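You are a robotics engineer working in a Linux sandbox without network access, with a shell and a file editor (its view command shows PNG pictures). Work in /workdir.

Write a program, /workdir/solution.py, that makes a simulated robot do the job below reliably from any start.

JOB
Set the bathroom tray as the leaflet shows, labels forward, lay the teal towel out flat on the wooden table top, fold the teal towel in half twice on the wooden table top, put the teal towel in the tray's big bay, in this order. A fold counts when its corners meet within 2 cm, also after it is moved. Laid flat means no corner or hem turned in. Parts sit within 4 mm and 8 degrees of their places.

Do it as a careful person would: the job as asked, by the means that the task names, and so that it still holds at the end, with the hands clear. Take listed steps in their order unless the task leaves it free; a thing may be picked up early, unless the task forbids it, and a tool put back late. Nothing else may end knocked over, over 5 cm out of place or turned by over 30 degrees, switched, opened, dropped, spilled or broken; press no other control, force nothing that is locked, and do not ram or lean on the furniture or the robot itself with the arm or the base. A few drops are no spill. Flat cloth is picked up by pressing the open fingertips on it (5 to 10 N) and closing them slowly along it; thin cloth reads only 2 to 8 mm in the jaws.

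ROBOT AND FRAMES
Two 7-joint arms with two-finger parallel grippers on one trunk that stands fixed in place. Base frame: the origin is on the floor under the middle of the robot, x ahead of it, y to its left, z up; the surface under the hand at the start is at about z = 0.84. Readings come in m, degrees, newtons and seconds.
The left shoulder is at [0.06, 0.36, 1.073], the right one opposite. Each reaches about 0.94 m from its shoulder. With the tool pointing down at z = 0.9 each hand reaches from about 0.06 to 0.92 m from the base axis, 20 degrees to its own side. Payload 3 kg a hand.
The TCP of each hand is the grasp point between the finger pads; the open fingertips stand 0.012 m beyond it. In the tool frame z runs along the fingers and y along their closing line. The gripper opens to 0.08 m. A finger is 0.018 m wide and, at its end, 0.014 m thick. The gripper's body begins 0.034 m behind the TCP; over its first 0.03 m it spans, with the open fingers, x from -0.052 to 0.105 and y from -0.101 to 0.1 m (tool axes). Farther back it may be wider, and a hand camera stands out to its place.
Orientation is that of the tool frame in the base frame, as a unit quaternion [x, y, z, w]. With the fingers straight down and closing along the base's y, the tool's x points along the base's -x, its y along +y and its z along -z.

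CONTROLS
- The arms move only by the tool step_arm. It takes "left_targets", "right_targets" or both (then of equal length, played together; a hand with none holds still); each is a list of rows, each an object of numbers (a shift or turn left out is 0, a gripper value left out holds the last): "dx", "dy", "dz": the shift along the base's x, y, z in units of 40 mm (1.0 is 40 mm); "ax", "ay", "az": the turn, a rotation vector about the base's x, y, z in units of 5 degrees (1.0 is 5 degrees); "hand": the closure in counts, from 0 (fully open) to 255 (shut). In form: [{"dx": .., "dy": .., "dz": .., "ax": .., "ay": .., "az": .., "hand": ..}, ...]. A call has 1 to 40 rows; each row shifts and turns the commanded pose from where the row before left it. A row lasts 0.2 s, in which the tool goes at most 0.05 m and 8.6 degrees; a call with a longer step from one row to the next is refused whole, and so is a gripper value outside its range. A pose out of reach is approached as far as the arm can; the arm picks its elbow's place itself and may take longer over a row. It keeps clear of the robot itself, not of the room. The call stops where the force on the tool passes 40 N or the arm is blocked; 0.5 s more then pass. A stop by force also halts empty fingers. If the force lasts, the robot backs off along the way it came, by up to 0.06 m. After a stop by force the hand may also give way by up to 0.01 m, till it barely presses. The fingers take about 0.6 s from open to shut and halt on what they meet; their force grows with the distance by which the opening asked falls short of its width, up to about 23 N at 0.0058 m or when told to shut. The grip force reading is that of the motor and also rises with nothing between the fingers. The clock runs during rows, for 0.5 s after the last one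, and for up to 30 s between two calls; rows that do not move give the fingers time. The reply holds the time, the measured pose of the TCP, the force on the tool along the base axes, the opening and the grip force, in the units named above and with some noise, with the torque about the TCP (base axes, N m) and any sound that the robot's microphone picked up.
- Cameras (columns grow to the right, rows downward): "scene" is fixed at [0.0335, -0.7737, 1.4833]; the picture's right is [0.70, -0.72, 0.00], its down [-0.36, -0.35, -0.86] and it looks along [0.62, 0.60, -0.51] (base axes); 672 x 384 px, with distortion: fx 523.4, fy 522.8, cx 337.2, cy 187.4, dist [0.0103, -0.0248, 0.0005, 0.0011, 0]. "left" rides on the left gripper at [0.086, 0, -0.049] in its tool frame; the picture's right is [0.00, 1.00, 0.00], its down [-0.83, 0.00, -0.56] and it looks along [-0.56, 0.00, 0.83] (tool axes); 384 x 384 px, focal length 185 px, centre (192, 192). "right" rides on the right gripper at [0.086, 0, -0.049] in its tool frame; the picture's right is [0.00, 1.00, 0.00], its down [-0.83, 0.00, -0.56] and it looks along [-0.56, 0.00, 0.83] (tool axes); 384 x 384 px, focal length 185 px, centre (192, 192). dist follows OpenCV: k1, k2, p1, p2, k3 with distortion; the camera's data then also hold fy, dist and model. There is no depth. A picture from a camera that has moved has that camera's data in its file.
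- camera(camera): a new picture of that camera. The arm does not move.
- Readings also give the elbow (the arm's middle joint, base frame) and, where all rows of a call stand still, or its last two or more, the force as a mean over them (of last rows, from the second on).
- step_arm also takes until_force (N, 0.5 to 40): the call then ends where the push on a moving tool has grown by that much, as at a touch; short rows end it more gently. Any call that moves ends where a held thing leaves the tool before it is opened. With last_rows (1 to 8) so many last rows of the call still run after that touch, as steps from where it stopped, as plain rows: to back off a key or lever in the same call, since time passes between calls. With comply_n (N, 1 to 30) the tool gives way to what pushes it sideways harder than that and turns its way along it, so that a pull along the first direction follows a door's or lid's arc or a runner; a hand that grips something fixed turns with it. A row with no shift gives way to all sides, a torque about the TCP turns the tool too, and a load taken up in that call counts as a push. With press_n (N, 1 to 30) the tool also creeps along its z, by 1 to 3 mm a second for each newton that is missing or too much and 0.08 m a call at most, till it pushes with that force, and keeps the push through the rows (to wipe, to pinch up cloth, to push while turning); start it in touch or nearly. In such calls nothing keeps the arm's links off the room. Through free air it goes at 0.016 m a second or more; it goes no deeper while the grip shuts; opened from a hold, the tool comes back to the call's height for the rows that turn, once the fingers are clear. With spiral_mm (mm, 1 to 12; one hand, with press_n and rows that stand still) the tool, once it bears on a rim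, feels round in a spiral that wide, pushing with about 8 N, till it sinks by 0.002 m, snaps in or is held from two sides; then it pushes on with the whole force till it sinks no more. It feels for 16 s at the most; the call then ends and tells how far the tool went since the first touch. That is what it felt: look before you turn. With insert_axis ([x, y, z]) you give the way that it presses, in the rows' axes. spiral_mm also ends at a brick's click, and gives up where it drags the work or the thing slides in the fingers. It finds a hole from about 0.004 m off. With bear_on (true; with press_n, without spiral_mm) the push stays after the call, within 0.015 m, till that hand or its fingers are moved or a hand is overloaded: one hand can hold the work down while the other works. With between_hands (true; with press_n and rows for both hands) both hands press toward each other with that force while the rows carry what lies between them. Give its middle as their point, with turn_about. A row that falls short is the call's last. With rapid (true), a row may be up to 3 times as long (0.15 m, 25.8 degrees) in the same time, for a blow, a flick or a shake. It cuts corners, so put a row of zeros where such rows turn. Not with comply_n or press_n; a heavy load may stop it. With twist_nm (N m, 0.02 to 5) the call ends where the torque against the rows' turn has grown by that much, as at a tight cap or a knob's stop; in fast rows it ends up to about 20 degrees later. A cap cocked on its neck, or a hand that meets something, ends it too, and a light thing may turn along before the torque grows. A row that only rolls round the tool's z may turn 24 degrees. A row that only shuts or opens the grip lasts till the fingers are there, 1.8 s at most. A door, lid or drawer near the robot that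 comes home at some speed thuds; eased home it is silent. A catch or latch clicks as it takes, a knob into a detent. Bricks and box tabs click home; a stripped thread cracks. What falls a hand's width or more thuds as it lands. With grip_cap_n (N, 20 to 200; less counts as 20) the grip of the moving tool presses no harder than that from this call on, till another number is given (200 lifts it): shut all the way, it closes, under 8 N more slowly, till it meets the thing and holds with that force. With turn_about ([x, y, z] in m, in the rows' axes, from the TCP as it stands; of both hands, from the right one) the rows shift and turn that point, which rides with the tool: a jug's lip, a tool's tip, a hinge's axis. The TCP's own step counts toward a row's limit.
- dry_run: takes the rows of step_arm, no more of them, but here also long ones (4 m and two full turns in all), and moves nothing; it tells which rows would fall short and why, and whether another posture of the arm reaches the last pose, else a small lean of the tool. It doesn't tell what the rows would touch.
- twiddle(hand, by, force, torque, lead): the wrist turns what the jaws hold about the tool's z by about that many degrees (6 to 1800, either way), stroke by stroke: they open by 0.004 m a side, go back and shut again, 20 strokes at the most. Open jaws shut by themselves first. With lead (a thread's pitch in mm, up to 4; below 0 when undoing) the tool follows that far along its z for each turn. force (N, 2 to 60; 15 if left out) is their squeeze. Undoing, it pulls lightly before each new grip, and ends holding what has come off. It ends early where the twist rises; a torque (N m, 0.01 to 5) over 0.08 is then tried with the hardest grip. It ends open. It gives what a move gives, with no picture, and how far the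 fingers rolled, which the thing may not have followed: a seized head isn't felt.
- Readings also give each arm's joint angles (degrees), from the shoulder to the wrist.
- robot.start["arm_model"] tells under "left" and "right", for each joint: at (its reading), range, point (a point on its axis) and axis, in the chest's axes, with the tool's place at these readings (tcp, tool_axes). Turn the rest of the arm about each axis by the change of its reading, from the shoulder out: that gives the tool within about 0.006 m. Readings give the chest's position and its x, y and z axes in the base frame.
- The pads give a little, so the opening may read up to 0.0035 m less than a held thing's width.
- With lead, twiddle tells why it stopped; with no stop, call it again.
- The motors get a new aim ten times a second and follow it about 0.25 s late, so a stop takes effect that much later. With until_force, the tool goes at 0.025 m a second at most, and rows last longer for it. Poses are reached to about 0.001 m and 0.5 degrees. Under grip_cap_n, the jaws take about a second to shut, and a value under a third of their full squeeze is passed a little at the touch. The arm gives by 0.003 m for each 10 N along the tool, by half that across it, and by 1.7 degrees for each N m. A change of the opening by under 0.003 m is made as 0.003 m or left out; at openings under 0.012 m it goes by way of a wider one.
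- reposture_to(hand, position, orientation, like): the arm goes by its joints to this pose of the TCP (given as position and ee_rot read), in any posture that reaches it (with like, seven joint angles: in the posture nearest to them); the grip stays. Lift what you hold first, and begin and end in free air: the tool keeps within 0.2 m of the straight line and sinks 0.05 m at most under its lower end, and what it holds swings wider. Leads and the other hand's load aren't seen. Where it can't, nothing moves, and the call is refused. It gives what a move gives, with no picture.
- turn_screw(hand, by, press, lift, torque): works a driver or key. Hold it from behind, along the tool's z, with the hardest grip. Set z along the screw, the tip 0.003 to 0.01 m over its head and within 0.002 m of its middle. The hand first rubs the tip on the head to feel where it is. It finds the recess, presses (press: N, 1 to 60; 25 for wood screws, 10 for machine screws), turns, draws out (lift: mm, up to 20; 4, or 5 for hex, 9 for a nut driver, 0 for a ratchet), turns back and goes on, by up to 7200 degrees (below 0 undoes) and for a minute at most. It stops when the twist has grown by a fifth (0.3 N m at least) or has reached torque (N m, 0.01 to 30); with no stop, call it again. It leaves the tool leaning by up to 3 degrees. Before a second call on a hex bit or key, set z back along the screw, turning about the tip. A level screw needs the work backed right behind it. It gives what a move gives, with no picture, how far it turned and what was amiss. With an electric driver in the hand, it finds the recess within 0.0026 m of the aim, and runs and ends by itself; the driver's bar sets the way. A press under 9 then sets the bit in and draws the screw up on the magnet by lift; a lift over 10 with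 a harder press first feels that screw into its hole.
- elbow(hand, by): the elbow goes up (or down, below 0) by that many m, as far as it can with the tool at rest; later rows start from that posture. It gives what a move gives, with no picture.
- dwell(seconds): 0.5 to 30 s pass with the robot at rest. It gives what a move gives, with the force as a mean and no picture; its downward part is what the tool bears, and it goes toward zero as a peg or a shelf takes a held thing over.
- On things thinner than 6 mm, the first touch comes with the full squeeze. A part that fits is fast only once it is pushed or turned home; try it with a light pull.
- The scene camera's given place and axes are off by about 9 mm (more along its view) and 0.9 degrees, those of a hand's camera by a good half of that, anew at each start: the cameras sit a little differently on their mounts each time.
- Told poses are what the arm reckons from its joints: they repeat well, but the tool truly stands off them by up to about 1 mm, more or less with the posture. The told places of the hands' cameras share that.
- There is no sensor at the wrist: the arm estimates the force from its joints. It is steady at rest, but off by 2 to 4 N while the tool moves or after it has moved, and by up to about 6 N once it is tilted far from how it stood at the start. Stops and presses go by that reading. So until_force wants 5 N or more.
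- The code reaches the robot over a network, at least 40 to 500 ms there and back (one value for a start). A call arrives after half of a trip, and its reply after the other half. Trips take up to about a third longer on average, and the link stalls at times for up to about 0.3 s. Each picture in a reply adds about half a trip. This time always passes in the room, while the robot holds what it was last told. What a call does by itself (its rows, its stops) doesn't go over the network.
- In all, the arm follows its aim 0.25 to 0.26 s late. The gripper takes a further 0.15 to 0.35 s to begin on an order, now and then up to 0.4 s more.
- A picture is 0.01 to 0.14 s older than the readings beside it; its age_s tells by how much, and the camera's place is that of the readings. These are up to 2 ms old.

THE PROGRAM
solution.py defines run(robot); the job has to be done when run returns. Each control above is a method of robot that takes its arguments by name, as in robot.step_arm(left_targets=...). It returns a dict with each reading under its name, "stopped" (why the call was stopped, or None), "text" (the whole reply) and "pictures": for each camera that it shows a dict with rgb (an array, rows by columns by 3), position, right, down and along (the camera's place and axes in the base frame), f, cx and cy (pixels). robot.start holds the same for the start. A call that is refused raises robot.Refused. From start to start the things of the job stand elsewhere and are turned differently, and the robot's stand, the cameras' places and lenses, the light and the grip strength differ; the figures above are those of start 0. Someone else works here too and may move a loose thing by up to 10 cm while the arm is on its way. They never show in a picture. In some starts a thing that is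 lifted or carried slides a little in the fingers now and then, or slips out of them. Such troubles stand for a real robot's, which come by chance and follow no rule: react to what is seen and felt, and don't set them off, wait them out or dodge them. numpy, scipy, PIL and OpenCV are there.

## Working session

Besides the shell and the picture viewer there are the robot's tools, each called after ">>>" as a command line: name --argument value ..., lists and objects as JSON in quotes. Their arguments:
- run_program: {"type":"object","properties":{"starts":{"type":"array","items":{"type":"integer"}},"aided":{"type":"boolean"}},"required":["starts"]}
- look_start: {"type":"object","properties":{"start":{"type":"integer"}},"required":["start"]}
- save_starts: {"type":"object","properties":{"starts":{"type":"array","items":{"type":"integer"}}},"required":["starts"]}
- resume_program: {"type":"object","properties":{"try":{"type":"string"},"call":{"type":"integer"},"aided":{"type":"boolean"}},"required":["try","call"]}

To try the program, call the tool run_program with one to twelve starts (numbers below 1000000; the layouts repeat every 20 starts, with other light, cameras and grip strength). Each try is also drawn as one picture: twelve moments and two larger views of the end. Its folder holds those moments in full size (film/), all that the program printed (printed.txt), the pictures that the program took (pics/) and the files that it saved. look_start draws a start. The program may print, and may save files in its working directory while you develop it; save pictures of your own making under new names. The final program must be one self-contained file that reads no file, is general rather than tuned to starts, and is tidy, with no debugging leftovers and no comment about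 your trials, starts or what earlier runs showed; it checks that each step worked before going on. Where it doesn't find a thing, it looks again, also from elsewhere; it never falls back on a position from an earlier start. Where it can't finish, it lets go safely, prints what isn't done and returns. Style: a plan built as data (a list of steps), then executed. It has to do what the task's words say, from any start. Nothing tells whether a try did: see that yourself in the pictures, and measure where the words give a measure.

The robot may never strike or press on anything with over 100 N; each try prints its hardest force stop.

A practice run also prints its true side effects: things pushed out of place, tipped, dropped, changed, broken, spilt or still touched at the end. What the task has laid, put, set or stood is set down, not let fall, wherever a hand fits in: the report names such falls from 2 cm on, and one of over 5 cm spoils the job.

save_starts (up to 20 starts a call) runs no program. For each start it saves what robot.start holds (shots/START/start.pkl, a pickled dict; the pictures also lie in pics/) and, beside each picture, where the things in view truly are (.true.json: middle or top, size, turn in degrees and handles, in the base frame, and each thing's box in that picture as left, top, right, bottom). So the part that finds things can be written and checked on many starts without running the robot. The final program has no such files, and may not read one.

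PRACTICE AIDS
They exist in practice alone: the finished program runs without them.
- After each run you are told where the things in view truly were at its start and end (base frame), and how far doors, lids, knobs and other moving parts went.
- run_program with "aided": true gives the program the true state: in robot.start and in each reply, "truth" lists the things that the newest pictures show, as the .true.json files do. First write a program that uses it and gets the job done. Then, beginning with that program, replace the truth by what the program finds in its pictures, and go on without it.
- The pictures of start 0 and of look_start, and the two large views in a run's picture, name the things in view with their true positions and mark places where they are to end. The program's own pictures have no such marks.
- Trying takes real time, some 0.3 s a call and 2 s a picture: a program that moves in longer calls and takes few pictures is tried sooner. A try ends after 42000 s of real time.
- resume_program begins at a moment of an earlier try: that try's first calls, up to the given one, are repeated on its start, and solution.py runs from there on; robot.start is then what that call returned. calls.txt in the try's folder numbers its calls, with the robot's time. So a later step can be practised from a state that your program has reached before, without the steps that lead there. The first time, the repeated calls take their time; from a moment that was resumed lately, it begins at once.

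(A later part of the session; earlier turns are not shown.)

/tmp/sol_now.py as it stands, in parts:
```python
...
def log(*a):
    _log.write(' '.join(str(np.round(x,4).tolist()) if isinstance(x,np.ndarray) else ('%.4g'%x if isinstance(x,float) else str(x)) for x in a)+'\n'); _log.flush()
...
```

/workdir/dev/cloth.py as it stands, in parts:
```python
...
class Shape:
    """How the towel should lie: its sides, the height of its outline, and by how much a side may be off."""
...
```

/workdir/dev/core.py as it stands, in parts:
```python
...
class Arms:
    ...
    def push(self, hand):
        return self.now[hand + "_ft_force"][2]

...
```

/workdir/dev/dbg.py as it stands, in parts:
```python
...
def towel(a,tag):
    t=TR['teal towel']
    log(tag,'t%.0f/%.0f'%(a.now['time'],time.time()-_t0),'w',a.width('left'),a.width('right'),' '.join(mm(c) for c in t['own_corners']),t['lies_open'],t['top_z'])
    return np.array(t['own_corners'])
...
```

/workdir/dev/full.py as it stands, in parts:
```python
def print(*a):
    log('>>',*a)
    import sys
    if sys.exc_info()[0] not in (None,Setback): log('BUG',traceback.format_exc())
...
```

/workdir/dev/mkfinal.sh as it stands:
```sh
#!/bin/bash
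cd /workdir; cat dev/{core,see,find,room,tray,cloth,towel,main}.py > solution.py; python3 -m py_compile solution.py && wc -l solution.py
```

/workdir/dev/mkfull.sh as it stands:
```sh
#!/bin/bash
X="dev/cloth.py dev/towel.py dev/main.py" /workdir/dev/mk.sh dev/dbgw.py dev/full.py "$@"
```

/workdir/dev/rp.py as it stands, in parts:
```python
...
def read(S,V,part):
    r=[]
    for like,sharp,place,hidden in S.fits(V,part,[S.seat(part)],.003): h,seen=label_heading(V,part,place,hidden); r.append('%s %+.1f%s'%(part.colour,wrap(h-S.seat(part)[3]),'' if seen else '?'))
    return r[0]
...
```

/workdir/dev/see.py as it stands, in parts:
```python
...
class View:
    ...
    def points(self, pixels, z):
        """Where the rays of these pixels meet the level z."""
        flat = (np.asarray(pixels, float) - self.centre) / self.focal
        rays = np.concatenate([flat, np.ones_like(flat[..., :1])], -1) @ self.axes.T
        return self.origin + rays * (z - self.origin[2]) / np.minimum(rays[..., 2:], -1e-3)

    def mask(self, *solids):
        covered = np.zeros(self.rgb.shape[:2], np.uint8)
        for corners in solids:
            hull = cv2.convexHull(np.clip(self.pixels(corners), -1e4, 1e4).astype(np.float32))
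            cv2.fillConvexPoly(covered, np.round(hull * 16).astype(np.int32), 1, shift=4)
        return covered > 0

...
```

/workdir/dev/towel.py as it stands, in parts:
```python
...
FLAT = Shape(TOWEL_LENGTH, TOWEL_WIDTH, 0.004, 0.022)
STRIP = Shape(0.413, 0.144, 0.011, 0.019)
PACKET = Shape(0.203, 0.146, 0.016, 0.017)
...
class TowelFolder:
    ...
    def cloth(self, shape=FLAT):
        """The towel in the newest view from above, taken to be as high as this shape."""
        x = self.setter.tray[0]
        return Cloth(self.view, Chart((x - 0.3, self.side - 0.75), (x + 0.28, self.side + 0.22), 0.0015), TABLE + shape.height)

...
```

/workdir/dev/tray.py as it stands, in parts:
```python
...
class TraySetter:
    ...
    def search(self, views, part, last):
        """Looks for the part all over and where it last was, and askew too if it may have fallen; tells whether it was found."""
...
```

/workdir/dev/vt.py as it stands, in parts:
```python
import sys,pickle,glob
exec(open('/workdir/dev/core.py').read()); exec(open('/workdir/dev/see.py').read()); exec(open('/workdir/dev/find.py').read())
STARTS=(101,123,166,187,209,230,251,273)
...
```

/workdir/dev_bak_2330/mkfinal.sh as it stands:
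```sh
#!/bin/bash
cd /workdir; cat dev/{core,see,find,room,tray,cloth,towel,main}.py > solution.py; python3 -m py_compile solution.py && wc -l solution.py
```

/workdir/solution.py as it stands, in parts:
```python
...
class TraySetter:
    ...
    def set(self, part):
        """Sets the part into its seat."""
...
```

```bash
cd /workdir; grep -h -E "NEAR" runs/071_*/log.txt | awk '{print $2, $(NF-6), $(NF-4), $(NF-2), $NF}' | sort | paste - - - ; grep -n -A14 "FOLD_ONCE" runs/071_start1219/log.txt | cut -c1-220 | head -70; for s in runs/071_*; do echo $s $(grep -c HANG_AND_LAY $s/log.txt) $(grep -c "^TAKE " $s/log.txt); done
```

```text
green True -0.1 0.9 0.9	green True -1.0 -0.0 -0.5	green True -1.2 -2.8 0.2
green True -1.9 -1.4 -0.4	green True -2.3 -1.8 -1.3	green True -3.7 -3.2 -2.2
green True 0.4 -0.1 -1.1	green True 0.4 -0.6 -0.1	green True 0.5 1.5 0.0
green True 0.6 0.6 -0.9	green True 1.0 1.5 -2.0	green True 1.4 0.4 0.4
orange True -0.1 -0.6 -0.1	orange True -0.5 -2.0 -1.0	orange True -0.7 0.7 0.2
orange True -0.9 -0.4 -0.4	orange True -1.1 -0.6 -0.1	orange True -1.1 -0.6 -0.6
orange True -1.3 -1.8 -0.3	orange True -1.5 -2.0 -2.0	orange True -1.9 -1.4 -0.9
orange True 0.4 0.9 0.9	orange True 0.5 0.5 -0.5	orange True 1.8 0.8 0.8
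pink True -0.0 0.5 -0.0	pink True -0.1 -0.1 -1.1	pink True -1.0 -1.0 -2.0
pink True -1.7 -1.3 -1.8	pink True -2.0 -1.5 -2.5	pink True -3.6 -3.6 -4.1
pink True 0.4 -0.6 -1.1	pink True 0.4 0.9 -0.6	pink True 0.6 0.1 0.1
pink True 1.1 -0.4 -0.4	pink True 2.8 2.8 2.8	pink True 4.2 3.7 2.7
135:FOLD_ONCE
136-  p65 tip (1 0) true(1 0)
137-  p66 tip (-3 -1) true(2 1)
138-  pinch [433, -110, 855, -92, 0, 0] [418, -424, 855, 88, 0, 0]
139-  held 0.0054 0.0073 g t488
140-  held 0.0051 0.0046 g t492
141- p67 look t498 (704 -471 855) (693 -476 843) (710 -73 843) (712 -84 855) 0.5
142-    quad (569 -63) (556 -478) (703 -468) (713 -74) sides (415 148 394 145) bow 17 area 575 True front 0.374 side -0.039
143-   RAISE ['_run_code:88', '<module>:74', 'run:2278', 'run:2151', 'execute:2135']
144->> setback: fold the towel once: it did not come out right
145-   at [340, 500, 1181, -10, 0, 0] [714, -268, 1161, 0, -16, 3] 0.0799 0.0799
146-LET_GO
147- p69 look t502 (704 -471 855) (693 -476 843) (710 -73 843) (712 -84 855) 0.5
148-    quad (569 -64) (557 -477) (703 -468) (713 -73) sides (413 146 394 144) bow 16 area 574 True front 0.374 side -0.039
149-FOLD_TWICE
runs/071_start1205 1 1
runs/071_start1207 1 1
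runs/071_start1208 1 1
runs/071_start1210 1 1
runs/071_start1212 1 1
runs/071_start1213 1 1
runs/071_start1214 1 1
runs/071_start1215 2 2
runs/071_start1216 1 1
runs/071_start1217 1 1
runs/071_start1218 1 1
runs/071_start1219 1 1
```

```bash
cd /workdir; cat dev/cloth.py; cat > dev/st4.py <<'E'
import re,glob,sys,numpy as np
R={}
for f in sorted(sum([glob.glob('/workdir/runs/0%s*/log.txt'%a) for a in sys.argv[1:]],[])):
    st=None
    for l in open(f):
        if l.strip().isupper() and l[0]!=' ' and len(l.split())==1: st=l.strip()
        elif l.startswith('    quad') and st:
            m=re.search(r'sides \(([\d ]+)\) bow (\d+) area (\d+)',l)
            R.setdefault(st,[]).append([*map(int,m[1].split()),int(m[2]),int(m[3])]); st=None
for k in ('HANG_AND_LAY','FOLD_ONCE','FOLD_TWICE','STOW'):
    A=np.array(R[k]); print(k,len(A))
    for c in A.T: print('  ',np.sort(c)[:5],np.median(c),np.sort(c)[-5:])
E
python3 dev/st4.py 60 62 63 64 65 71
```

```text
TOWEL_LENGTH, TOWEL_WIDTH = 0.412, 0.29
OUTLINE_STEP = 0.002


@dataclass
class Corner:
    """A tip of the towel's outline; its flaw tells how little it looks like a flat corner of the cloth."""
    xy: np.ndarray
    ahead: np.ndarray
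    behind: np.ndarray
    index: int
    flaw: float


@dataclass(frozen=True)
class Shape:
    """How the towel should lie: its sides, the height of its outline, and by how much a side may be off."""
    length: float
    width: float
    height: float
    leeway: float


class Cloth:
    """The towel and the table round it, as one view shows them from above."""

    def __init__(self, view, chart, z):
        self.chart = chart
        teal = chart.of(view, view.colour("teal"), z)
        self.seen = np.isfinite(teal)
        self.wood = chart.of(view, view.colour("wood"), TABLE) > 0.5
        self.light = chart.of(view, view.tones[..., 2], z)
        patches = cv2.morphologyEx(np.uint8(teal > 0.5), cv2.MORPH_CLOSE, np.ones((5, 5)))
        contours = cv2.findContours(patches, cv2.RETR_EXTERNAL, cv2.CHAIN_APPROX_NONE)[0]
        contour = max(contours, key=cv2.contourArea, default=None)
        self.area = 0.0 if contour is None else cv2.contourArea(contour) * chart.cell ** 2
        if self.area < 0.0015:
            raise Setback("the towel was not found")
        ring = ndimage.gaussian_filter1d(chart.place(contour[:, 0, ::-1]), 1.5, axis=0, mode="wrap")
        run = np.cumsum(np.linalg.norm(ring - np.roll(ring, 1, 0), axis=1))
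        self.outline = np.array([np.interp(np.arange(0.0, run[-1], OUTLINE_STEP), run, axis, period=run[-1]) for axis in ring.T]).T
        self.inside = chart.mask(self.outline)

    @property
    def middle(self):
        return self.chart.xy[self.inside].mean(0)

    @property
    def is_whole(self):
        """Whether all of the outline was in sight."""
        return not np.any(ndimage.binary_dilation(self.inside, iterations=3) & ~self.seen)

    def near(self, xy, radius):
        return np.linalg.norm(self.chart.xy - xy, axis=2) < radius

    def is_bare(self, xy, radius):
        return self.wood[self.near(xy, radius)].mean() > 0.97

    def table_front(self):
        """The x of the table's front edge."""
        top = (self.wood | self.inside).sum(1) / np.maximum(self.seen.sum(1), 1)
        return self.chart.place((np.argmax(top > 0.5), 0))[0]

    def corner_at(self, index):
        middles, ways, crook = [], [], 0.0
        for sense in (1, -1):
            side = self.outline.take(index + sense * np.arange(4, 21), 0, mode="wrap")
            middles.append(side.mean(0))
            _, spread, axes = np.linalg.svd(side - middles[-1])
            ways.append(axes[0] * np.sign(axes[0] @ (side[-1] - side[0])))
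            crook += spread[1] / math.sqrt(len(side))
        tip = self.outline[index]
        angle = wrap(heading(ways[1]) - heading(ways[0]))
        if 40.0 < angle < 140.0:
            tip = middles[0] + ways[0] * np.linalg.solve(np.c_[ways[0], -ways[1]], middles[1] - middles[0])[0]
        patch = self.near(tip + 0.025 * unit(ways[0] + ways[1]), 0.013) & self.seen
        shading = self.light[patch].std() if patch.any() else 1.0
        flaw = abs(angle - 90.0) / 35 + crook / 0.004 + np.linalg.norm(tip - self.outline[index]) / 0.012 + shading / 0.12
        return Corner(tip, ways[0], ways[1], index, flaw)

    def corners(self):
        """The tips of the outline that are in sight, the likeliest corners first."""
        ahead, behind = (np.roll(self.outline, k, 0) - self.outline for k in (-12, 12))
        bulge = np.sum(ahead[:, ::-1] * [-1, 1] * behind, 1) > 0
        sharp = np.where(bulge, -np.linalg.norm(ahead - behind, axis=1), -1.0)
        tips = np.flatnonzero((sharp == ndimage.maximum_filter1d(sharp, 25, mode="wrap")) & (sharp > -0.043))
        found = [self.corner_at(index) for index in tips if self.seen[self.near(self.outline[index], 0.008)].all()]
        return sorted(found, key=lambda corner: corner.flaw)

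    def tip_pairs(self):
        """The pairs of tips, in their order round the outline, with their flaw: how little they look like the ends of a hem."""
        found = []
        for first, second in itertools.permutations(self.corners(), 2):
            run = (second.index - first.index) % len(self.outline)
            chord = np.linalg.norm(second.xy - first.xy)
            misfit = run * OUTLINE_STEP - chord + abs((TOWEL_WIDTH if chord < TOWEL_WIDTH + 0.025 else TOWEL_LENGTH) - chord)
            if run <= len(self.outline) / 2:
                found.append((first.flaw + second.flaw + misfit / 0.04, first, second))
        return sorted(found, key=lambda pair: pair[0])

    def spot_near(self, xy):
        """The place near this one that lies best inside the outline for both fingers to stand on the cloth."""
        depth = (ndimage.distance_transform_edt(self.inside) * self.chart.cell)[self.inside]
        spots = self.chart.xy[self.inside]
        distance = np.linalg.norm(spots - xy, axis=1)
        return spots[np.argmax(np.minimum(depth, 0.03) - 0.1 * distance - 3.0 * np.maximum(distance - 0.044, 0.0))]

    def quad(self):
        """The corners of a four-sided outline: near left, near right, far right and far left."""
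        turn = wrap(cv2.minAreaRect(np.float32(self.outline * 1000))[2], 90.0)
        return [self.corner_at(int(np.argmax(self.outline @ towards(turn + angle)))) for angle in (135, 225, 315, 45)]

    def has_shape(self, shape):
        """Whether the outline is a rectangle of this size, with no corner or hem turned in or sticking out."""
        tips = np.array([corner.xy for corner in self.quad()])
        sides = np.sort(np.linalg.norm(tips - np.roll(tips, 1, 0), axis=1))
        bow = max(abs(depth_inside(tips, xy)) for xy in self.outline)
        error = np.abs(sides - np.repeat([shape.width, shape.length], 2)).max()
        return error < shape.leeway and bow < 0.018 and self.area > 0.9 * shape.length * shape.width

    def tip_offset(self, xy):
        """How far from this place the tip lies that was seen there; none for a tip too blunt to be told again."""
        if np.linalg.norm(self.outline - xy, axis=1).min() > 0.02:
            raise Setback("the towel's corner is not where it should be")
        offsets = (corner.xy - xy for corner in self.corners())
        return next((offset for offset in offsets if np.linalg.norm(offset) < 0.015), np.zeros(2))

    def hem_offset(self, xy, inward):
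        """How far inward of this place the outline passes."""
        along, aside = ((self.outline - xy) @ np.c_[inward, left_of(inward)]).T
        near = along[(np.abs(aside) < 0.012) & (np.abs(along) < 0.03)]
        if not len(near):
            raise Setback("the towel's hem is not where it should be")
        return near.min()
HANG_AND_LAY 53
   [402 406 406 406 406] 410.0 [415 416 416 417 421]
   [172 289 289 289 289] 293.0 [295 296 296 297 297]
   [395 398 401 401 402] 409.0 [413 413 415 415 426]
   [ 78 286 287 288 288] 293.0 [296 296 297 297 297]
   [7 8 8 8 8] 10.0 [13 13 13 14 26]
   [ 549 1170 1178 1180 1181] 1200.0 [1211 1212 1216 1217 1221]
FOLD_ONCE 48
   [411 413 413 414 414] 419.0 [424 425 425 426 426]
   [138 140 142 142 142] 148.0 [150 151 151 152 152]
   [394 399 400 400 401] 405.0 [409 409 409 410 415]
   [114 136 139 141 141] 146.0 [148 148 148 149 150]
   [5 5 6 6 7] 10.0 [15 15 15 17 26]
   [572 575 575 575 576] 587.0 [599 599 601 602 602]
FOLD_TWICE 47
   [193 193 193 195 195] 198.0 [200 201 201 202 202]
   [141 144 144 145 145] 147.0 [151 153 153 154 155]
   [194 196 199 200 202] 206.0 [209 209 210 211 212]
   [139 141 141 141 142] 144.0 [147 148 148 148 149]
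   [2 2 2 3 3] 4.0 [6 6 6 6 8]
   [285 286 286 286 286] 292.0 [298 298 298 298 301]
STOW 47
   [149 149 149 149 149] 152.0 [156 158 158 159 159]
   [197 198 198 199 199] 205.0 [211 211 211 212 214]
   [144 144 144 144 145] 150.0 [153 154 154 154 155]
   [199 202 204 205 207] 216.0 [221 222 222 222 224]
   [3 3 4 4 4] 5.0 [ 7  7  8  9 11]
   [300 303 303 304 304] 311.0 [320 322 323 324 330]
```

```bash
cd /workdir; python3 - <<'E'
import re
p='dev/cloth.py'; s=open(p).read()
s=s.replace('''    """How the towel should lie: its sides, the height of its outline, and by how much a side may be off."""
    length: float
    width: float
    height: float
    leeway: float
''','''    """How the towel should lie: its sides, the height of its outline, and by how much a side may be off and may bow."""
    length: float
    width: float
    height: float
    leeway: float
    bow: float = 0.018
''').replace("bow < 0.018 and","bow < shape.bow and")
open(p,'w').write(s)
p='dev/towel.py'; s=open(p).read()
s=s.replace("STRIP = Shape(0.413, 0.144, 0.011, 0.019)","STRIP = Shape(0.411, 0.144, 0.011, 0.021, 0.021)")
open(p,'w').write(s)
E
cat dev/core.py dev/room.py
```

```text
import itertools
import math
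from dataclasses import dataclass
from functools import partial
from typing import Callable

import cv2
import numpy as np
from scipy import ndimage, optimize
from scipy.sparse import csgraph
from scipy.spatial.transform import Rotation

HANDS = ("left", "right")
SHOULDER = {"left": np.array([0.06, 0.36, 1.073]), "right": np.array([0.06, -0.36, 1.073])}
SIDE = {"left": 1.0, "right": -1.0}
TOOL_DOWN = np.diag([-1.0, 1.0, -1.0])
TABLE = 0.84
FINGERTIP = 0.012
WRIST_NEAR, WRIST_REACH = 0.183, 0.705
ELBOW_UP = [-26.0, -45.0, 0.0, 142.0, 0.0, 83.0, -36.0]
ELBOW_OUT = [25.0, -57.0, -35.0, 141.0, -27.0, 92.0, -6.0]
ELBOW_WIDE = [25.0, -15.0, -55.0, 132.0, -10.0, 57.0, -150.0]


class Setback(Exception):
    """A step did not work out; it may be tried again."""


def other_than(hand):
    return HANDS[hand == "left"]


def unit(v):
    v = np.asarray(v, float)
    return v / max(np.linalg.norm(v), 1e-12)


def heading(v):
    return math.degrees(math.atan2(v[1], v[0]))


def towards(degrees):
    return np.array([math.cos(math.radians(degrees)), math.sin(math.radians(degrees))])


def left_of(v):
    return np.array([-v[1], v[0]])


def wrap(angle, period=360.0):
    return (angle + period / 2) % period - period / 2


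def turned(v, degrees):
    """The plane vector or vectors v, turned about the origin."""
    c, s = towards(degrees)
    return np.asarray(v, float) @ np.array([[c, s], [-s, c]])


def pose(xy, z, yaw, lean=(0.0, 0.0)):
    """A tool pose: the TCP, the way its camera faces, and the way and degrees its fingers lean."""
    return np.array([xy[0], xy[1], z, yaw, lean[0], lean[1]], float)


def shifted(p, dx=0.0, dy=0.0, dz=0.0):
    return p + np.array([dx, dy, dz, 0, 0, 0])


def leaning(lean):
    """The turn that swings the lower end of an upright thing this way, by so many degrees."""
    return Rotation.from_rotvec([lean[1], -lean[0], 0.0], degrees=True).as_matrix()


def tool_axes(p):
    return leaning(p[4:]) @ Rotation.from_euler("z", p[3], degrees=True).as_matrix() @ TOOL_DOWN


def pose_of(place, axes, about):
    """The pose of a tool with these axes, with its yaw within half a turn of the given one."""
    lean = unit(axes[:2, 2]) * math.degrees(math.acos(np.clip(-axes[2, 2], -1, 1)))
    return pose(place, place[2], about + wrap(heading(leaning(-lean) @ -axes[:, 0]) - about), lean)


def bearing(hand, xy):
    return heading(np.asarray(xy[:2]) - SHOULDER[hand][:2])


def wrist_angles(hand, p):
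    """About what the last two joints read at this pose with the elbow up: the wrist's bend, and its turn (-209 to 119)."""
    axes = tool_axes(p)
    along, centre = axes[:, 2], p[:3] - 0.207 * axes[:, 2] - SHOULDER[hand]
    forearm, outward = np.r_[unit(centre[:2]), 0.0], np.zeros(3)
    for _ in range(5):
        outward = unit(outward + unit(forearm - forearm @ along * along))
        wrist = centre - 0.088 * outward
        span = np.linalg.norm(wrist)
        slope = math.asin(wrist[2] / span) - math.acos(min((span ** 2 + 0.0476) / (0.7856 * span), 1.0)) - 0.2116
        forearm = np.r_[unit(wrist[:2]) * math.cos(slope), math.sin(slope)]
    upright = SIDE[hand] * (p[3] - bearing(hand, p))
    turn = SIDE[hand] * heading(-outward @ axes)
    return math.degrees(math.acos(forearm @ along)), upright + wrap(turn - upright)


def easy_yaw(hand, xy, yaw, period=360.0):
    """The equivalent of the yaw that is nearest to the middle of the wrist's range."""
    middle = bearing(hand, xy) - 45.0 * SIDE[hand]
    return middle + wrap(yaw - middle, period)


def wrist_distance(hand, p):
    along = tool_axes(p)[:, 2]
    v = p[:3] - 0.207 * along - SHOULDER[hand]
    axial = v @ along
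    return math.hypot(math.sqrt(max(v @ v - axial * axial, 0.0)) - 0.088, axial)


def in_reach(hand, p):
    """The pose, leaning away from the shoulder as far as is needed to reach it."""
    p = p.copy()
    for _ in range(70):
        if wrist_distance(hand, p) <= WRIST_REACH:
            break
        p[4:] += towards(bearing(hand, p))
    return p


def counts(opening):
    return float(np.clip(255.0 * (1.0 - opening / 0.08), 0.0, 255.0))


class Arms:
    """Moves the two arms along straight lines between poses and keeps the newest readings."""

    def __init__(self, robot):
        self.robot = robot
        self.now = robot.start

    def call(self, control, **arguments):
        try:
            reply = getattr(self.robot, control)(**arguments)
        except self.robot.Refused as refusal:
            raise Setback(f"{control} was refused: {refusal}") from refusal
        if "left_position" in reply:
            self.now = reply
        return reply

    def axes(self, hand):
        return Rotation.from_quat(self.now[hand + "_ee_rot"]).as_matrix()

    def pose(self, hand):
        place = self.now[hand + "_position"]
        return pose_of(place, self.axes(hand), bearing(hand, place) + SIDE[hand] * self.now[hand + "_joint angles"][6])

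    def width(self, hand):
        return self.now[hand + "_width"]

    def push(self, hand):
        return self.now[hand + "_ft_force"][2]

    def move(self, paths, step=0.045, turn=8.0, opening=None, rest=0, **options):
        """Takes each hand through its list of poses; the hands pass their poses together."""
        paths = {h: [self.pose(h)] + list(np.atleast_2d(path)) for h, path in paths.items()}
        rows = {h: [] for h in paths}
        for leg in range(1, len(next(iter(paths.values())))):
            spans = [path[leg] - path[leg - 1] for path in paths.values()]
            need = max(max(np.linalg.norm(s[:3]) / step, np.linalg.norm(s[3:]) / turn) for s in spans)
            for hand, path in paths.items():
                stops = np.linspace(path[leg - 1], path[leg], max(1, math.ceil(need - 1e-6)) + 1)
                rows[hand] += [self.row(a, b) for a, b in zip(stops, stops[1:])]
        for hand_rows in rows.values():
            hand_rows += [{} for _ in range(rest)]
            if opening is not None:
                hand_rows[0]["hand"] = counts(opening)
        if step > 0.05 or turn > 8.3:
            options["rapid"] = True
        return self.play(rows, **options)

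    def travel(self, paths, **options):
        """A brisk move through free air."""
        return self.move(paths, step=0.08, turn=20.0, **options)

    @staticmethod
    def row(a, b):
        turn = Rotation.from_matrix(tool_axes(b) @ tool_axes(a).T).as_rotvec(degrees=True)
        values = np.r_[(b[:3] - a[:3]) / 0.04, turn / 5.0]
        return {key: float(v) for key, v in zip(("dx", "dy", "dz", "ax", "ay", "az"), values)}

    def play(self, rows, **options):
        for first in range(0, len(next(iter(rows.values()))), 40):
            reply = self.call("step_arm", **{h + "_targets": r[first:first + 40] for h, r in rows.items()}, **options)
            if reply["stopped"]:
                if "left the tool" in reply["stopped"] or "until_force" not in options:
                    raise Setback(reply["stopped"])
                break
        return reply

    def touch(self, paths, force, step=0.004):
        """Moves slowly till the push on the hand has grown by the force; tells whether it did."""
        return bool(self.move(paths, step=step, until_force=force)["stopped"])

    def straighten(self, hand, posture):
        """With the hand in free air, brings its arm near to this posture where the elbow has wandered."""
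        if abs(self.now[hand + "_joint angles"][0] - posture[0]) > 25.0:
            self.call("reposture_to", hand=hand, position=list(self.now[hand + "_position"]),
                      orientation=list(self.now[hand + "_ee_rot"]), like=posture)

    def grip(self, hands, openings, **options):
        """Takes the fingers through these openings with the arms at rest."""
        return self.play({h: [{"hand": counts(o)} for o in np.atleast_1d(openings)] for h in hands}, **options)

    def miss(self, hand, goal):
        """How far the hand stands from the pose: in m and in degrees."""
        turn = Rotation.from_matrix(tool_axes(goal) @ self.axes(hand).T).magnitude()
        return np.linalg.norm(self.pose(hand)[:3] - goal[:3]), math.degrees(turn)

    def check(self, hand, goal):
        distance, angle = self.miss(hand, goal)
        if distance > 0.008 or angle > 4.0:
            raise Setback(f"the {hand} hand fell short of its goal")


def shell(x, y, up, spacing):
    """Points on the faces of a box, in the tool frame; up counts from the TCP toward the wrist."""
    ticks = [np.linspace(a, b, math.ceil((b - a) / spacing) + 1) for a, b in (x, y, up)]
    grid = np.stack(np.meshgrid(*ticks, indexing="ij"), -1)
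    face = np.ones(grid.shape[:3], bool)
    face[1:-1, 1:-1, 1:-1] = False
    return grid[face] * [1, 1, -1]


HAND_BODY = np.vstack([
    shell((-0.021, 0.021), (-0.103, 0.103), (0.034, 0.055), 0.016),
    shell((-0.027, 0.027), (-0.103, 0.103), (0.065, 0.085), 0.016),
    shell((-0.033, 0.033), (-0.103, 0.103), (0.10, 0.18), 0.018),
    shell((-0.052, -0.03), (-0.02, 0.02), (0.038, 0.056), 0.014),
    shell((0.03, 0.11), (-0.018, 0.018), (0.045, 0.09), 0.016),
    solid(*((disc(0.039 if up < 0.12 else 0.046, 16), -up) for up in np.arange(0.07, 0.21, 0.015)))])


def hand_points(*openings):
    """Points on the hand with its fingers at these openings, in the tool frame."""
    finger = np.vstack([shell((-0.009, 0.009), (0.0, 0.014), (-FINGERTIP, 0.008), 0.007),
                        shell((-0.011, 0.011), (0.006, 0.026), (0.018, 0.034), 0.011)])
    return np.vstack([HAND_BODY] + [(finger + [0.0, opening / 2, 0.0]) * [1, side, 1] for opening in openings for side in (1, -1)])


def block(place, size, rounding=0.0):
    """An upright prism with rounded corners that stands at this place."""
    return np.array([place[0], place[1], place[2] + size[2] / 2, *towards(place[3]), *np.divide(size, 2), rounding])


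def clearance(points, blocks):
    """The least distance of the points from the blocks, up to 0.02 m."""
    least, low, high = 0.02, points.min(0), points.max(0)
    for x, y, z, cos, sin, half_x, half_y, half_z, rounding in blocks:
        span = np.array([abs(cos) * half_x + abs(sin) * half_y, abs(sin) * half_x + abs(cos) * half_y, half_z]) + least
        if np.any(low > (x, y, z) + span) or np.any(high < (x, y, z) - span):
            continue
        dx, dy, dz = (points - (x, y, z)).T
        over_x = np.maximum(np.abs(cos * dx + sin * dy) - half_x + rounding, 0.0)
        over_y = np.maximum(np.abs(cos * dy - sin * dx) - half_y + rounding, 0.0)
        beside = np.maximum(np.hypot(over_x, over_y) - rounding, 0.0)
        least = min(least, np.hypot(beside, np.maximum(np.abs(dz) - half_z, 0.0)).min())
    return least


def pose_clearance(p, points, blocks):
    return clearance(p[:3] + points @ tool_axes(p).T, blocks)


def reachable(hand, p):
    if not WRIST_NEAR <= wrist_distance(hand, p) <= WRIST_REACH + 0.003:
        return False
    bend, turn = wrist_angles(hand, p)
    return bend >= 12.0 and -200.0 <= turn <= 116.0


def leg_is_free(hand, a, b, points, blocks, margin):
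    stops = math.ceil(np.linalg.norm((b - a)[:3]) / 0.015 + np.linalg.norm((b - a)[3:]) / 9.0)
    return all(wrist_distance(hand, p) <= WRIST_REACH + 0.008 and pose_clearance(p, points, blocks) >= margin
               for p in np.linspace(a, b, stops + 1)[1:])


def bends(start, goal, load, blocks, stops):
    """The stops on the shortest level way on which the load, given by points about its place, keeps clear."""
    nodes = np.vstack([start, stops, goal])
    lengths = np.zeros((len(nodes), len(nodes)))
    for (i, a), (j, b) in itertools.combinations(enumerate(nodes), 2):
        length = np.linalg.norm(b - a)
        line = np.c_[np.linspace(a, b, math.ceil(length / 0.01) + 1), np.zeros(math.ceil(length / 0.01) + 1)]
        room = clearance((line[:, None] + load).reshape(-1, 3), blocks)
        lengths[i, j] = (room >= 0.0045) * (length + 0.02 + 10.0 * max(0.012 - room, 0.0))
    before = csgraph.dijkstra(lengths, directed=False, indices=0, return_predecessors=True)[1]
    way, node = [], before[-1]
    while node > 0:
        way, node = [nodes[node]] + way, before[node]
    return way


def route(hand, start, goal, points, blocks, load=None, stops=None):
    """The poses of the lowest free way from start to goal, or None. A load is carried round things by way of the stops."""
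    margin = 0.009 if load is None else 0.004
    ends = [min(margin, pose_clearance(p, points, blocks) - 0.001) for p in (start, goal)]
    for level in np.arange(min(start[2], goal[2]), max(start[2], goal[2], 1.12) + 0.02, 0.02):
        first, last = (shifted(p, dz=max(level - p[2], 0.0)) for p in (start, goal))
        ways = [[]]
        if load is not None:
            ways = [bends(first[:2], last[:2], load + [0.0, 0.0, level], blocks, stops)]
            ways += sorted(stops[:, None], key=lambda way: np.linalg.norm(way - [start[:2], goal[:2]], axis=1).sum())[:10]
        for way in ways:
            middle = [np.r_[xy, level, between[3:]] for xy, between in zip(way, np.linspace(first, last, len(way) + 2)[1:])]
            path = [start, first, *middle, last, goal]
            margins = [ends[0], *[max(min(ends), 0.003)] * (len(middle) + 1), ends[1]]
            if all(leg_is_free(hand, a, b, points, blocks, least) for a, b, least in zip(path, path[1:], margins)):
                return [b for a, b in zip(path, path[1:]) if np.any(a != b)] or [goal]
    return None


# Place and size in the tray's frame: its walls and its strip.
TRAY_BLOCKS = (((-0.136, 0.0, 0.0), (0.008, 0.30, TRAY_RIM)), ((0.136, 0.0, 0.0), (0.008, 0.30, TRAY_RIM)),
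               ((0.0, -0.146, 0.0), (0.28, 0.008, TRAY_RIM)), ((0.0, 0.101, 0.0), (0.28, 0.098, TRAY_RIM)))
# What the hands keep out of beside the tray: the scale's pan, its body, the tub and the laundry in it.
KEEP_OUT = (((0.264, 0.269, 0.206), (0.324, 0.334, 0.02), 0.0), ((0.264, 0.269, 0.19), (0.29, 0.30, 0.02), 0.0),
            ((0.261, 0.27, 0.0), (0.24, 0.21, 0.16), 0.01),
            ((-0.046, 0.301, 0.0), (0.27, 0.22, 0.098), 0.01), ((-0.04, 0.31, 0.0), (0.2, 0.16, 0.14), 0.05))
```

View /workdir/runs/071_start1219/film.png

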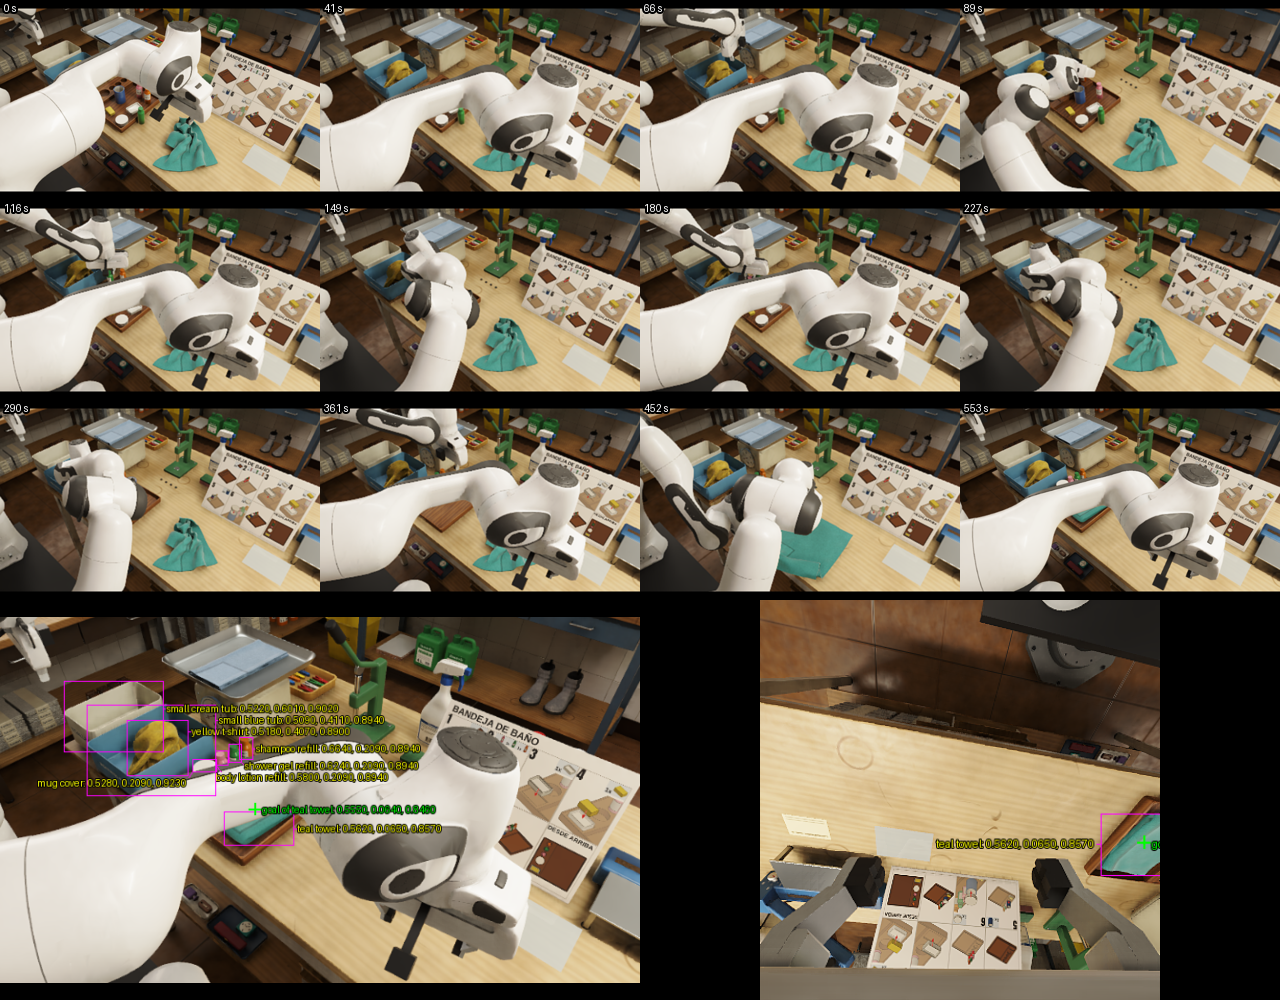

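```bash
cd /workdir; dev/mkfinal.sh; python3 - <<'E'
import ast,re
s=open('/workdir/solution.py').read(); t=ast.parse(s)
names=set()
for n in ast.walk(t):
    if isinstance(n,(ast.FunctionDef,ast.ClassDef)): names.add(n.name)
for n in t.body:
    if isinstance(n,ast.Assign):
        for x in ast.walk(n.targets[0]):
            if isinstance(x,ast.Name): names.add(x.id)
    if isinstance(n,(ast.Import,ast.ImportFrom)): names|={a.asname or a.name for a in n.names}
for n in ast.walk(t):
    if isinstance(n,ast.Attribute) and isinstance(n.ctx,ast.Store): names.add(n.attr)
print([n for n in sorted(names) if len(re.findall(r'\b'+n+r'\b',s))<2])
print([n for n in sorted(names) if re.search(r'def '+n+r'\(self',s) and not re.search(r'\.'+n+r'\b',s)])
print(max(map(len,s.splitlines())), [w for w in ('truth','open(','pickle','TODO','debug','start 0','trial') if w in s])
E
python3 -m pyflakes solution.py 2>&1 | head; cat dev/see.py | head -160
```

```text
2158 solution.py
[]
['__init__', 'points', 'push']
155 ['open(']
python3.13: No module named pyflakes


def disc(radius, corners=32):
    angles = np.arange(corners) * 2 * np.pi / corners
    return radius * np.c_[np.cos(angles), np.sin(angles)]


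def slab(length, width, rounding=0.002):
    """The outline of a rectangle with rounded corners."""
    arc = turned(disc(rounding, 16), 11.25)
    return arc + np.sign(arc) * [length / 2 - rounding, width / 2 - rounding]


def solid(*levels):
    """The corners of a convex body that has these outlines at these heights."""
    return np.vstack([np.c_[outline, np.full(len(outline), z)] for outline, z in levels])


def is_askew(place):
    return len(place) > 4


def placed(points, place):
    """The points of a thing that stands at this place: x, y, z, its turn and, if it is askew, its lean."""
    points = np.c_[turned(points[:, :2], place[3]), points[:, 2]]
    return (points @ leaning(place[4:]).T if is_askew(place) else points) + place[:3]


def ramp(values, low, high):
    return np.clip((values - low) / (high - low), 0.0, 1.0)


TABLE_TONES = np.array([0.12, -0.26, 5.15])

# How surely a pixel has a colour, by its redness, blueness and brightness against the table's wood.
COLOURS = {
    "orange": lambda red, blue, light: ramp(red, 0.08, 0.18) * np.maximum(
        ramp(blue, -0.35, -0.75) * ramp(light, -1.5, -1.0), ramp(blue, 0.05, -0.05) * ramp(light, -0.3, -0.1)),
    "green": lambda red, blue, light: ramp(red, -0.2, -0.55) * ramp(blue, 0.1, -0.05),
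    "pink": lambda red, blue, light: ramp(red - 0.25 * blue, -0.05, 0.08) * ramp(blue, 0.08, 0.26) * ramp(light, -1.7, -1.2),
    "blue": lambda red, blue, light: ramp(blue, 0.3, 0.55) * ramp(red, 0.2, 0.05),
    "yellow": lambda red, blue, light: ramp(blue + 3 * red, -0.12, -0.4) * ramp(red, -0.3, -0.15) * ramp(blue, -0.08, -0.25) * ramp(light, -1.3, -0.8),
    "white": lambda red, blue, light: ramp(blue - red, 0.1, 0.3) * ramp(abs(red + 0.08), 0.2, 0.1) * ramp(blue, 0.45, 0.35) * ramp(light, -0.9, -0.3),
    "label": lambda red, blue, light: ramp(blue, -0.02, 0.12) * ramp(abs(red + 0.05), 0.25, 0.12) * ramp(light, -1.9, -1.4),
    "teal": lambda red, blue, light: ramp(red, -0.15, -0.55) * ramp(blue, -0.15, 0.0) * ramp(blue, 0.5, 0.4),
    "wood": lambda red, blue, light: ramp(abs(red), 0.14, 0.08) * ramp(blue, 0.16, 0.1) * ramp(blue, -0.4, -0.3) * ramp(light, -1.1, -0.8),
    "brown": lambda red, blue, light: ramp(red + 0.4 * blue, 0.05, 0.18) * ramp(light, -0.1, -0.4),
}


class View:
    """A picture of a hand's camera, with the pose of that hand and the error of the camera's mount."""

    def __init__(self, picture, tcp, tool, opening, mount):
        self.rgb = picture["rgb"].astype(np.float32)
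        self.focal = picture["f"]
        self.centre = np.array([picture["cx"], picture["cy"]]) - 0.5
        self.told_origin = np.array(picture["position"], float)
        self.told_axes = np.array([picture["right"], picture["down"], picture["along"]], float).T
        self.tcp, self.tool = np.array(tcp, float), tool
        self.set_mount(mount)
        self.opening = opening
        self.free = ~self.hand_mask(opening)
        logs = np.log(cv2.GaussianBlur(self.rgb, (0, 0), 0.6) + 4.0)
        tones = np.dstack([logs[..., 0] - logs[..., 1], logs[..., 2] - logs[..., 1], logs[..., 1]])
        wood = self.free & np.all(np.abs(tones - TABLE_TONES) < [0.1, 0.16, 0.6], 2)
        table = np.median(tones[wood], 0) if wood.sum() > 2000 else TABLE_TONES
        gain = np.clip(TABLE_TONES[1] / table[1], 0.85, 1.4)
        self.tones = (tones - table) * [gain, gain, 1.0]
        # Where strong light has burnt out the green but not the blue, a thing is yellower than it shows.
        self.tones[..., 1] -= 0.3 * ramp(self.rgb[..., 1], 247.0, 254.0) * ramp(self.rgb[..., 2], 225.0, 205.0)
        smooth = np.where(self.free[..., None], cv2.GaussianBlur(np.sqrt(self.rgb), (0, 0), 0.6), np.float32("nan"))
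        self.slopes = [cv2.Sobel(smooth, -1, *order, scale=1 / 8) for order in ((1, 0), (0, 1))]

    def colour(self, *names):
        """How surely each pixel has one of these colours; not a number where the hand hides it."""
        sure = np.max([COLOURS[name](*np.moveaxis(self.tones, 2, 0)) for name in names], 0)
        return np.where(self.free, sure, np.nan)

    def set_mount(self, mount):
        self.origin = self.told_origin + self.told_axes @ mount[:3]
        self.axes = self.told_axes @ Rotation.from_rotvec(mount[3:]).as_matrix()

    def pixels(self, points):
        local = (points - self.origin) @ self.axes
        return self.centre + self.focal * local[..., :2] / np.maximum(local[..., 2:], 1e-3)

    def points(self, pixels, z):
        """Where the rays of these pixels meet the level z."""
        flat = (np.asarray(pixels, float) - self.centre) / self.focal
        rays = np.concatenate([flat, np.ones_like(flat[..., :1])], -1) @ self.axes.T
        return self.origin + rays * (z - self.origin[2]) / np.minimum(rays[..., 2:], -1e-3)

    def mask(self, *solids):
        covered = np.zeros(self.rgb.shape[:2], np.uint8)
        for corners in solids:
            hull = cv2.convexHull(np.clip(self.pixels(corners), -1e4, 1e4).astype(np.float32))
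            cv2.fillConvexPoly(covered, np.round(hull * 16).astype(np.int32), 1, shift=4)
        return covered > 0

    def hand_mask(self, opening):
        tip = slab(0.024, 0.021) + [0.0, opening / 2 + 0.007]
        root = slab(0.030, 0.026) + [0.0, opening / 2 + 0.020]
        fingers = [solid((tip, 0.014), (tip, -0.010)), solid((tip, 0.0), (root, -0.020), (root, -0.036))]
        parts = fingers + [f * [1, -1, 1] for f in fingers] + [solid((slab(0.05, 0.22), -0.030), (slab(0.05, 0.22), -0.07))]
        return self.mask(*(self.tcp + part @ self.tool.T for part in parts))

    def sample(self, image, pixels):
        """The image at these pixels; not a number outside it."""
        pixels = np.asarray(pixels, np.float32)
        return cv2.remap(image.astype(np.float32), pixels[..., 0], pixels[..., 1], cv2.INTER_LINEAR,
                         borderValue=(math.nan,) * 3)

    def outline(self, solids, spacing=3.0):
        """Points of the solids that lie on their joint silhouette, and its outward normals in the picture."""
        flats = [self.pixels(corners).astype(np.float32) for corners in solids]
        hulls = [cv2.convexHull(flat, returnPoints=False)[:, 0] for flat in flats]
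        points, normals = [], []
        for corners, flat, hull in zip(solids, flats, hulls):
            sides = flat[np.roll(hull, -1)] - flat[hull]
            lengths = np.maximum(np.linalg.norm(sides, axis=1), 1e-6)
            ends = np.cumsum(lengths)
            stops = np.linspace(0.0, ends[-1], int(np.clip(ends[-1] / spacing, 12, 300)), endpoint=False)
            k = np.searchsorted(ends, stops)
            share = (1.0 - (ends[k] - stops) / lengths[k])[:, None]
            near, far = hull[k], np.roll(hull, -1)[k]
            depth = np.maximum((corners - self.origin) @ self.axes[:, 2], 1e-3)[:, None]
            share = share * depth[near] / (share * depth[near] + (1 - share) * depth[far])
            spots = corners[near] * (1 - share) + corners[far] * share
            bare = np.ones(len(spots), bool)
            for other, other_hull in zip(flats, hulls):
                if other is not flat:
                    bare &= [cv2.pointPolygonTest(other[other_hull], tuple(p), True) < -1.0 for p in self.pixels(spots)]
            points.append(spots[bare])
            normals.append((sides[k][:, ::-1] * [1, -1] / lengths[k, None])[bare])
        return np.vstack(points), np.vstack(normals)

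    def edges(self, image, points, normals, reach):
        """Near each point, the pixel where the image falls most steeply along the normal, and that fall."""
        steps = np.arange(-reach - 1.5, reach + 1.6, 0.5)
        start = self.pixels(points)
        line = start[:, None] + steps[:, None] * normals[:, None]
        aside = normals[:, None, ::-1] * [1, -1]
        profile = sum(self.sample(image, line + k * aside) for k in (-1, 0, 1)) / 3
        fall = profile[:, :-4] - profile[:, 4:]
        seen = np.isfinite(fall).all(1)
        fall = np.nan_to_num(fall)
        best = np.argmax(fall[:, 1:-1] * (1.0 - 0.3 * (steps[3:-3] / reach) ** 2), 1) + 1
        before, peak, after = (fall[np.arange(len(best)), best + k] for k in (-1, 0, 1))
        nudge = np.clip(0.5 * (after - before) / np.maximum(2 * peak - before - after, 1e-6), -1, 1)
        return start + (steps[best + 2] + 0.5 * nudge)[:, None] * normals, np.where(seen, np.maximum(peak, 0.0), 0.0), seen
```

```bash
cd /workdir; grep -n "points(\|\.push\|_ft_force" dev/{core,see,find,room,tray,cloth,towel,main,dbg,dbgt,dbgw,full,mock,mocktray,rp,tv2}.py | grep -v hand_points; grep -n "open(" solution.py; python3 - <<'E'
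p='/workdir/dev/core.py'; s=open(p).read()
s=s.replace('''    def push(self, hand):
        return self.now[hand + "_ft_force"][2]

''','')
open(p,'w').write(s)
p='/workdir/dev/see.py'; s=open(p).read()
a=s.index('    def points(self, pixels, z):'); b=s.index('    def mask(self')
open('/workdir/dev/view_points.txt','w').write(s[a:b])
open(p,'w').write(s[:a]+s[b:])
E
dev/mkfull.sh dev/mocktray.py; timeout 500 python3 dev/mock.py 716 | tail -3; dev/mkfinal.sh; cp solution.py dev/final_072.py; sed -n 1,140p dev/find.py
```

```text
dev/core.py:158:        return self.now[hand + "_ft_force"][2]
dev/see.py:88:    def points(self, pixels, z):
1940:    def drag_open(self):
2021:                    self.drag_open()
2278 solution.py
mock ok, sim time 100
2149 solution.py


TRAY_OUTLINE = slab(0.28, 0.30, 0.008)
BAY_OUTLINE = slab(0.264, 0.192) + [0.0, -0.046]
TRAY_FLOOR, STRIP_TOP, TRAY_RIM = 0.006, 0.0275, 0.030
STRIP_Y = 0.0985
HOLES = ((0.110, 0.017), (0.068, 0.017), (0.026, 0.017), (-0.028, 0.028))
CAP, LABEL_BAND, LABEL_HALF_ARC = disc(0.011), (0.0303, 0.0677), 68
BOTTLE_TINTS = {"orange": (0.6, -1.0), "green": (-1.2, -0.4), "pink": (1.8, 0.8)}
RIM_WEIGHT = {"orange": 0.5, "green": 0.7, "pink": 0.7, "blue": 0.5, "yellow": 1.5, "white": 0.5}
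PAD_SIDE, PAD_TIP = 0.0091, 0.0092


@dataclass(frozen=True, eq=False)
class Part:
    """A part of the set. A bottle's turn is the way that its label faces."""
    name: str
    kind: str
    colour: str
    size: tuple  # length, width and height
    face: float  # the height at which its top edge shows
    grip: float  # the height of the TCP over its foot when it is held
    seat: tuple  # its place in the tray's frame, as the leaflet shows it
    sink: float  # how deep it goes into its seat

    @property
    def outline(self):
        return disc(self.size[0] / 2) if self.kind != "bar" else slab(*self.size[:2], 0.007)

    @property
    def height(self):
        return self.size[2]

    @property
    def is_tall(self):
        return self.height > 0.05

    @property
    def top(self):
        """The height of the middle of its upper side."""
        return 0.0105 if self is DISH else self.height

    @property
    def held(self):
        """Its width between the fingers."""
        return 0.022 if self.kind == "bottle" else self.size[1]

    @property
    def opening(self):
        return self.held + (0.018 if self.is_tall else 0.014)

    def offsets(self, step):
        """The yaws against its turn at which the fingers can close on it."""
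        return range(0, 360, 180 if self.kind == "bar" else step)

    def solids(self, place, lowest=0.0):
        levels = [((self.outline, lowest), (self.outline, self.height))]
        if self.kind == "bottle":
            levels = [((self.outline, lowest), (self.outline, 0.071), (CAP, 0.077)), ((CAP, 0.077), (CAP, self.face))]
        return [placed(solid(*level), place) for level in levels]

    def marks(self, view, place, hidden):
        """Points on those of the part's edges that show well in this view, and their normals in the picture."""
        def ring(outline, z):
            return view.outline([placed(solid((outline, z)), place)], 2.5)

        def only(mark, keep):
            return mark[0][keep], mark[1][keep]

        tops = {"bottle": CAP, "cup": disc(0.0232), "bar": slab(self.size[0] - 0.0012, self.size[1] - 0.001, 0.007)}
        marks = [ring(tops.get(self.kind, self.outline), self.face)]
        if self.kind in ("bottle", "cup"):
            wall = view.outline(self.solids(place), 2.5)
            marks.append(only(wall, np.abs(local(wall[0], place)[:, 2] - 0.0595) < 0.0345))
        for z in LABEL_BAND if self.kind == "bottle" else ():
            arc = ring(self.outline, z)
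            marks.append(only(arc, local(arc[0], place)[:, :2] @ unit(local(view.origin, place)[0, :2]) > 0.006))
        points, normals = (np.vstack(both) for both in zip(*marks))
        return only((points, normals), view.sample(hidden, view.pixels(points)[None])[0] < 0.5)

    def coat(self, view, place):
        """The pixels that show the part's outside."""
        covered = view.mask(*self.solids(place))
        if self.kind == "cup" and local(view.origin, place)[0, 2] > self.height:
            covered &= ~view.mask(placed(solid((disc(0.0232), self.height)), place))
        return covered

    def colour_in(self, view):
        """How surely each pixel shows this part, with its label or its inside."""
        own = view.colour(self.colour)
        if self.kind == "bottle":
            return np.maximum(own, view.colour("label"))
        if self.kind == "cup":
            blobs = cv2.morphologyEx(np.uint8(own > 0.3), cv2.MORPH_CLOSE, np.ones((9, 9)))
            for blob in cv2.findContours(blobs, cv2.RETR_EXTERNAL, cv2.CHAIN_APPROX_SIMPLE)[0]:
                cv2.fillConvexPoly(blobs, cv2.convexHull(blob), 1)
            return np.maximum(own, cv2.erode(blobs, np.ones((3, 3))))
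        return own


ORANGE, GREEN, PINK = (
    Part(f"{colour} bottle", "bottle", colour, (0.032, 0.032, 0.096), 0.095, 0.092, (x, STRIP_Y, TRAY_FLOOR, 180.0), 0.0215)
    for colour, (x, _) in zip(("orange", "green", "pink"), HOLES))
DISH = Part("soap dish", "bar", "white", (0.072, 0.046, 0.020), 0.020, 0.0212, (-0.1038, STRIP_Y, 0.0225, 90.0), 0.005)
SOAP = Part("soap", "bar", "yellow", (0.052, 0.030, 0.020), 0.0178, 0.0232, (-0.1038, STRIP_Y, 0.033, 90.0), 0.0095)
MUG = Part("mug", "cup", "blue", (0.054, 0.054, 0.082), 0.082, 0.076, (HOLES[3][0], STRIP_Y, TRAY_FLOOR, 0.0), 0.0215)
COVER = Part("mug cover", "lid", "white", (0.060, 0.060, 0.016), 0.016, 0.016, (HOLES[3][0], STRIP_Y, 0.076, 0.0), 0.012)
PARTS = (ORANGE, GREEN, PINK, MUG, SOAP, DISH, COVER)


def local(points, place):
    """The points in the frame of a thing that stands at this place."""
    points = np.atleast_2d(points) - place[:3]
    return placed(points @ leaning(place[4:]) if is_askew(place) else points, (0.0, 0.0, 0.0, -place[3]))


def depth_inside(outline, xy):
    """How far the point lies inside the outline; negative outside."""
    return cv2.pointPolygonTest(np.float32(outline * 1000), (xy[0] * 1000.0, xy[1] * 1000.0), True) / 1000


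class Chart:
    """A grid over a level patch of the room, for looking at pictures as from straight above."""

    def __init__(self, low, high, cell):
        self.low, self.cell = np.array(low, float), cell
        self.xy = np.stack(np.meshgrid(*(np.arange(a, b, cell) for a, b in zip(low, high)), indexing="ij"), -1)

    def of(self, view, image, z):
        return view.sample(image, view.pixels(np.dstack([self.xy, np.full(self.xy.shape[:2], z)])))

    def place(self, index):
        return self.low + np.asarray(index) * self.cell

    def mask(self, outline):
        covered = np.zeros(self.xy.shape[:2], np.uint8)
        cv2.fillPoly(covered, [np.round((outline - self.low)[:, ::-1] / self.cell * 16).astype(np.int32)], 1, shift=4)
        return covered > 0
```

```bash
cd /workdir; cmp solution.py dev/final_072.py
```

```text
(no output)
```

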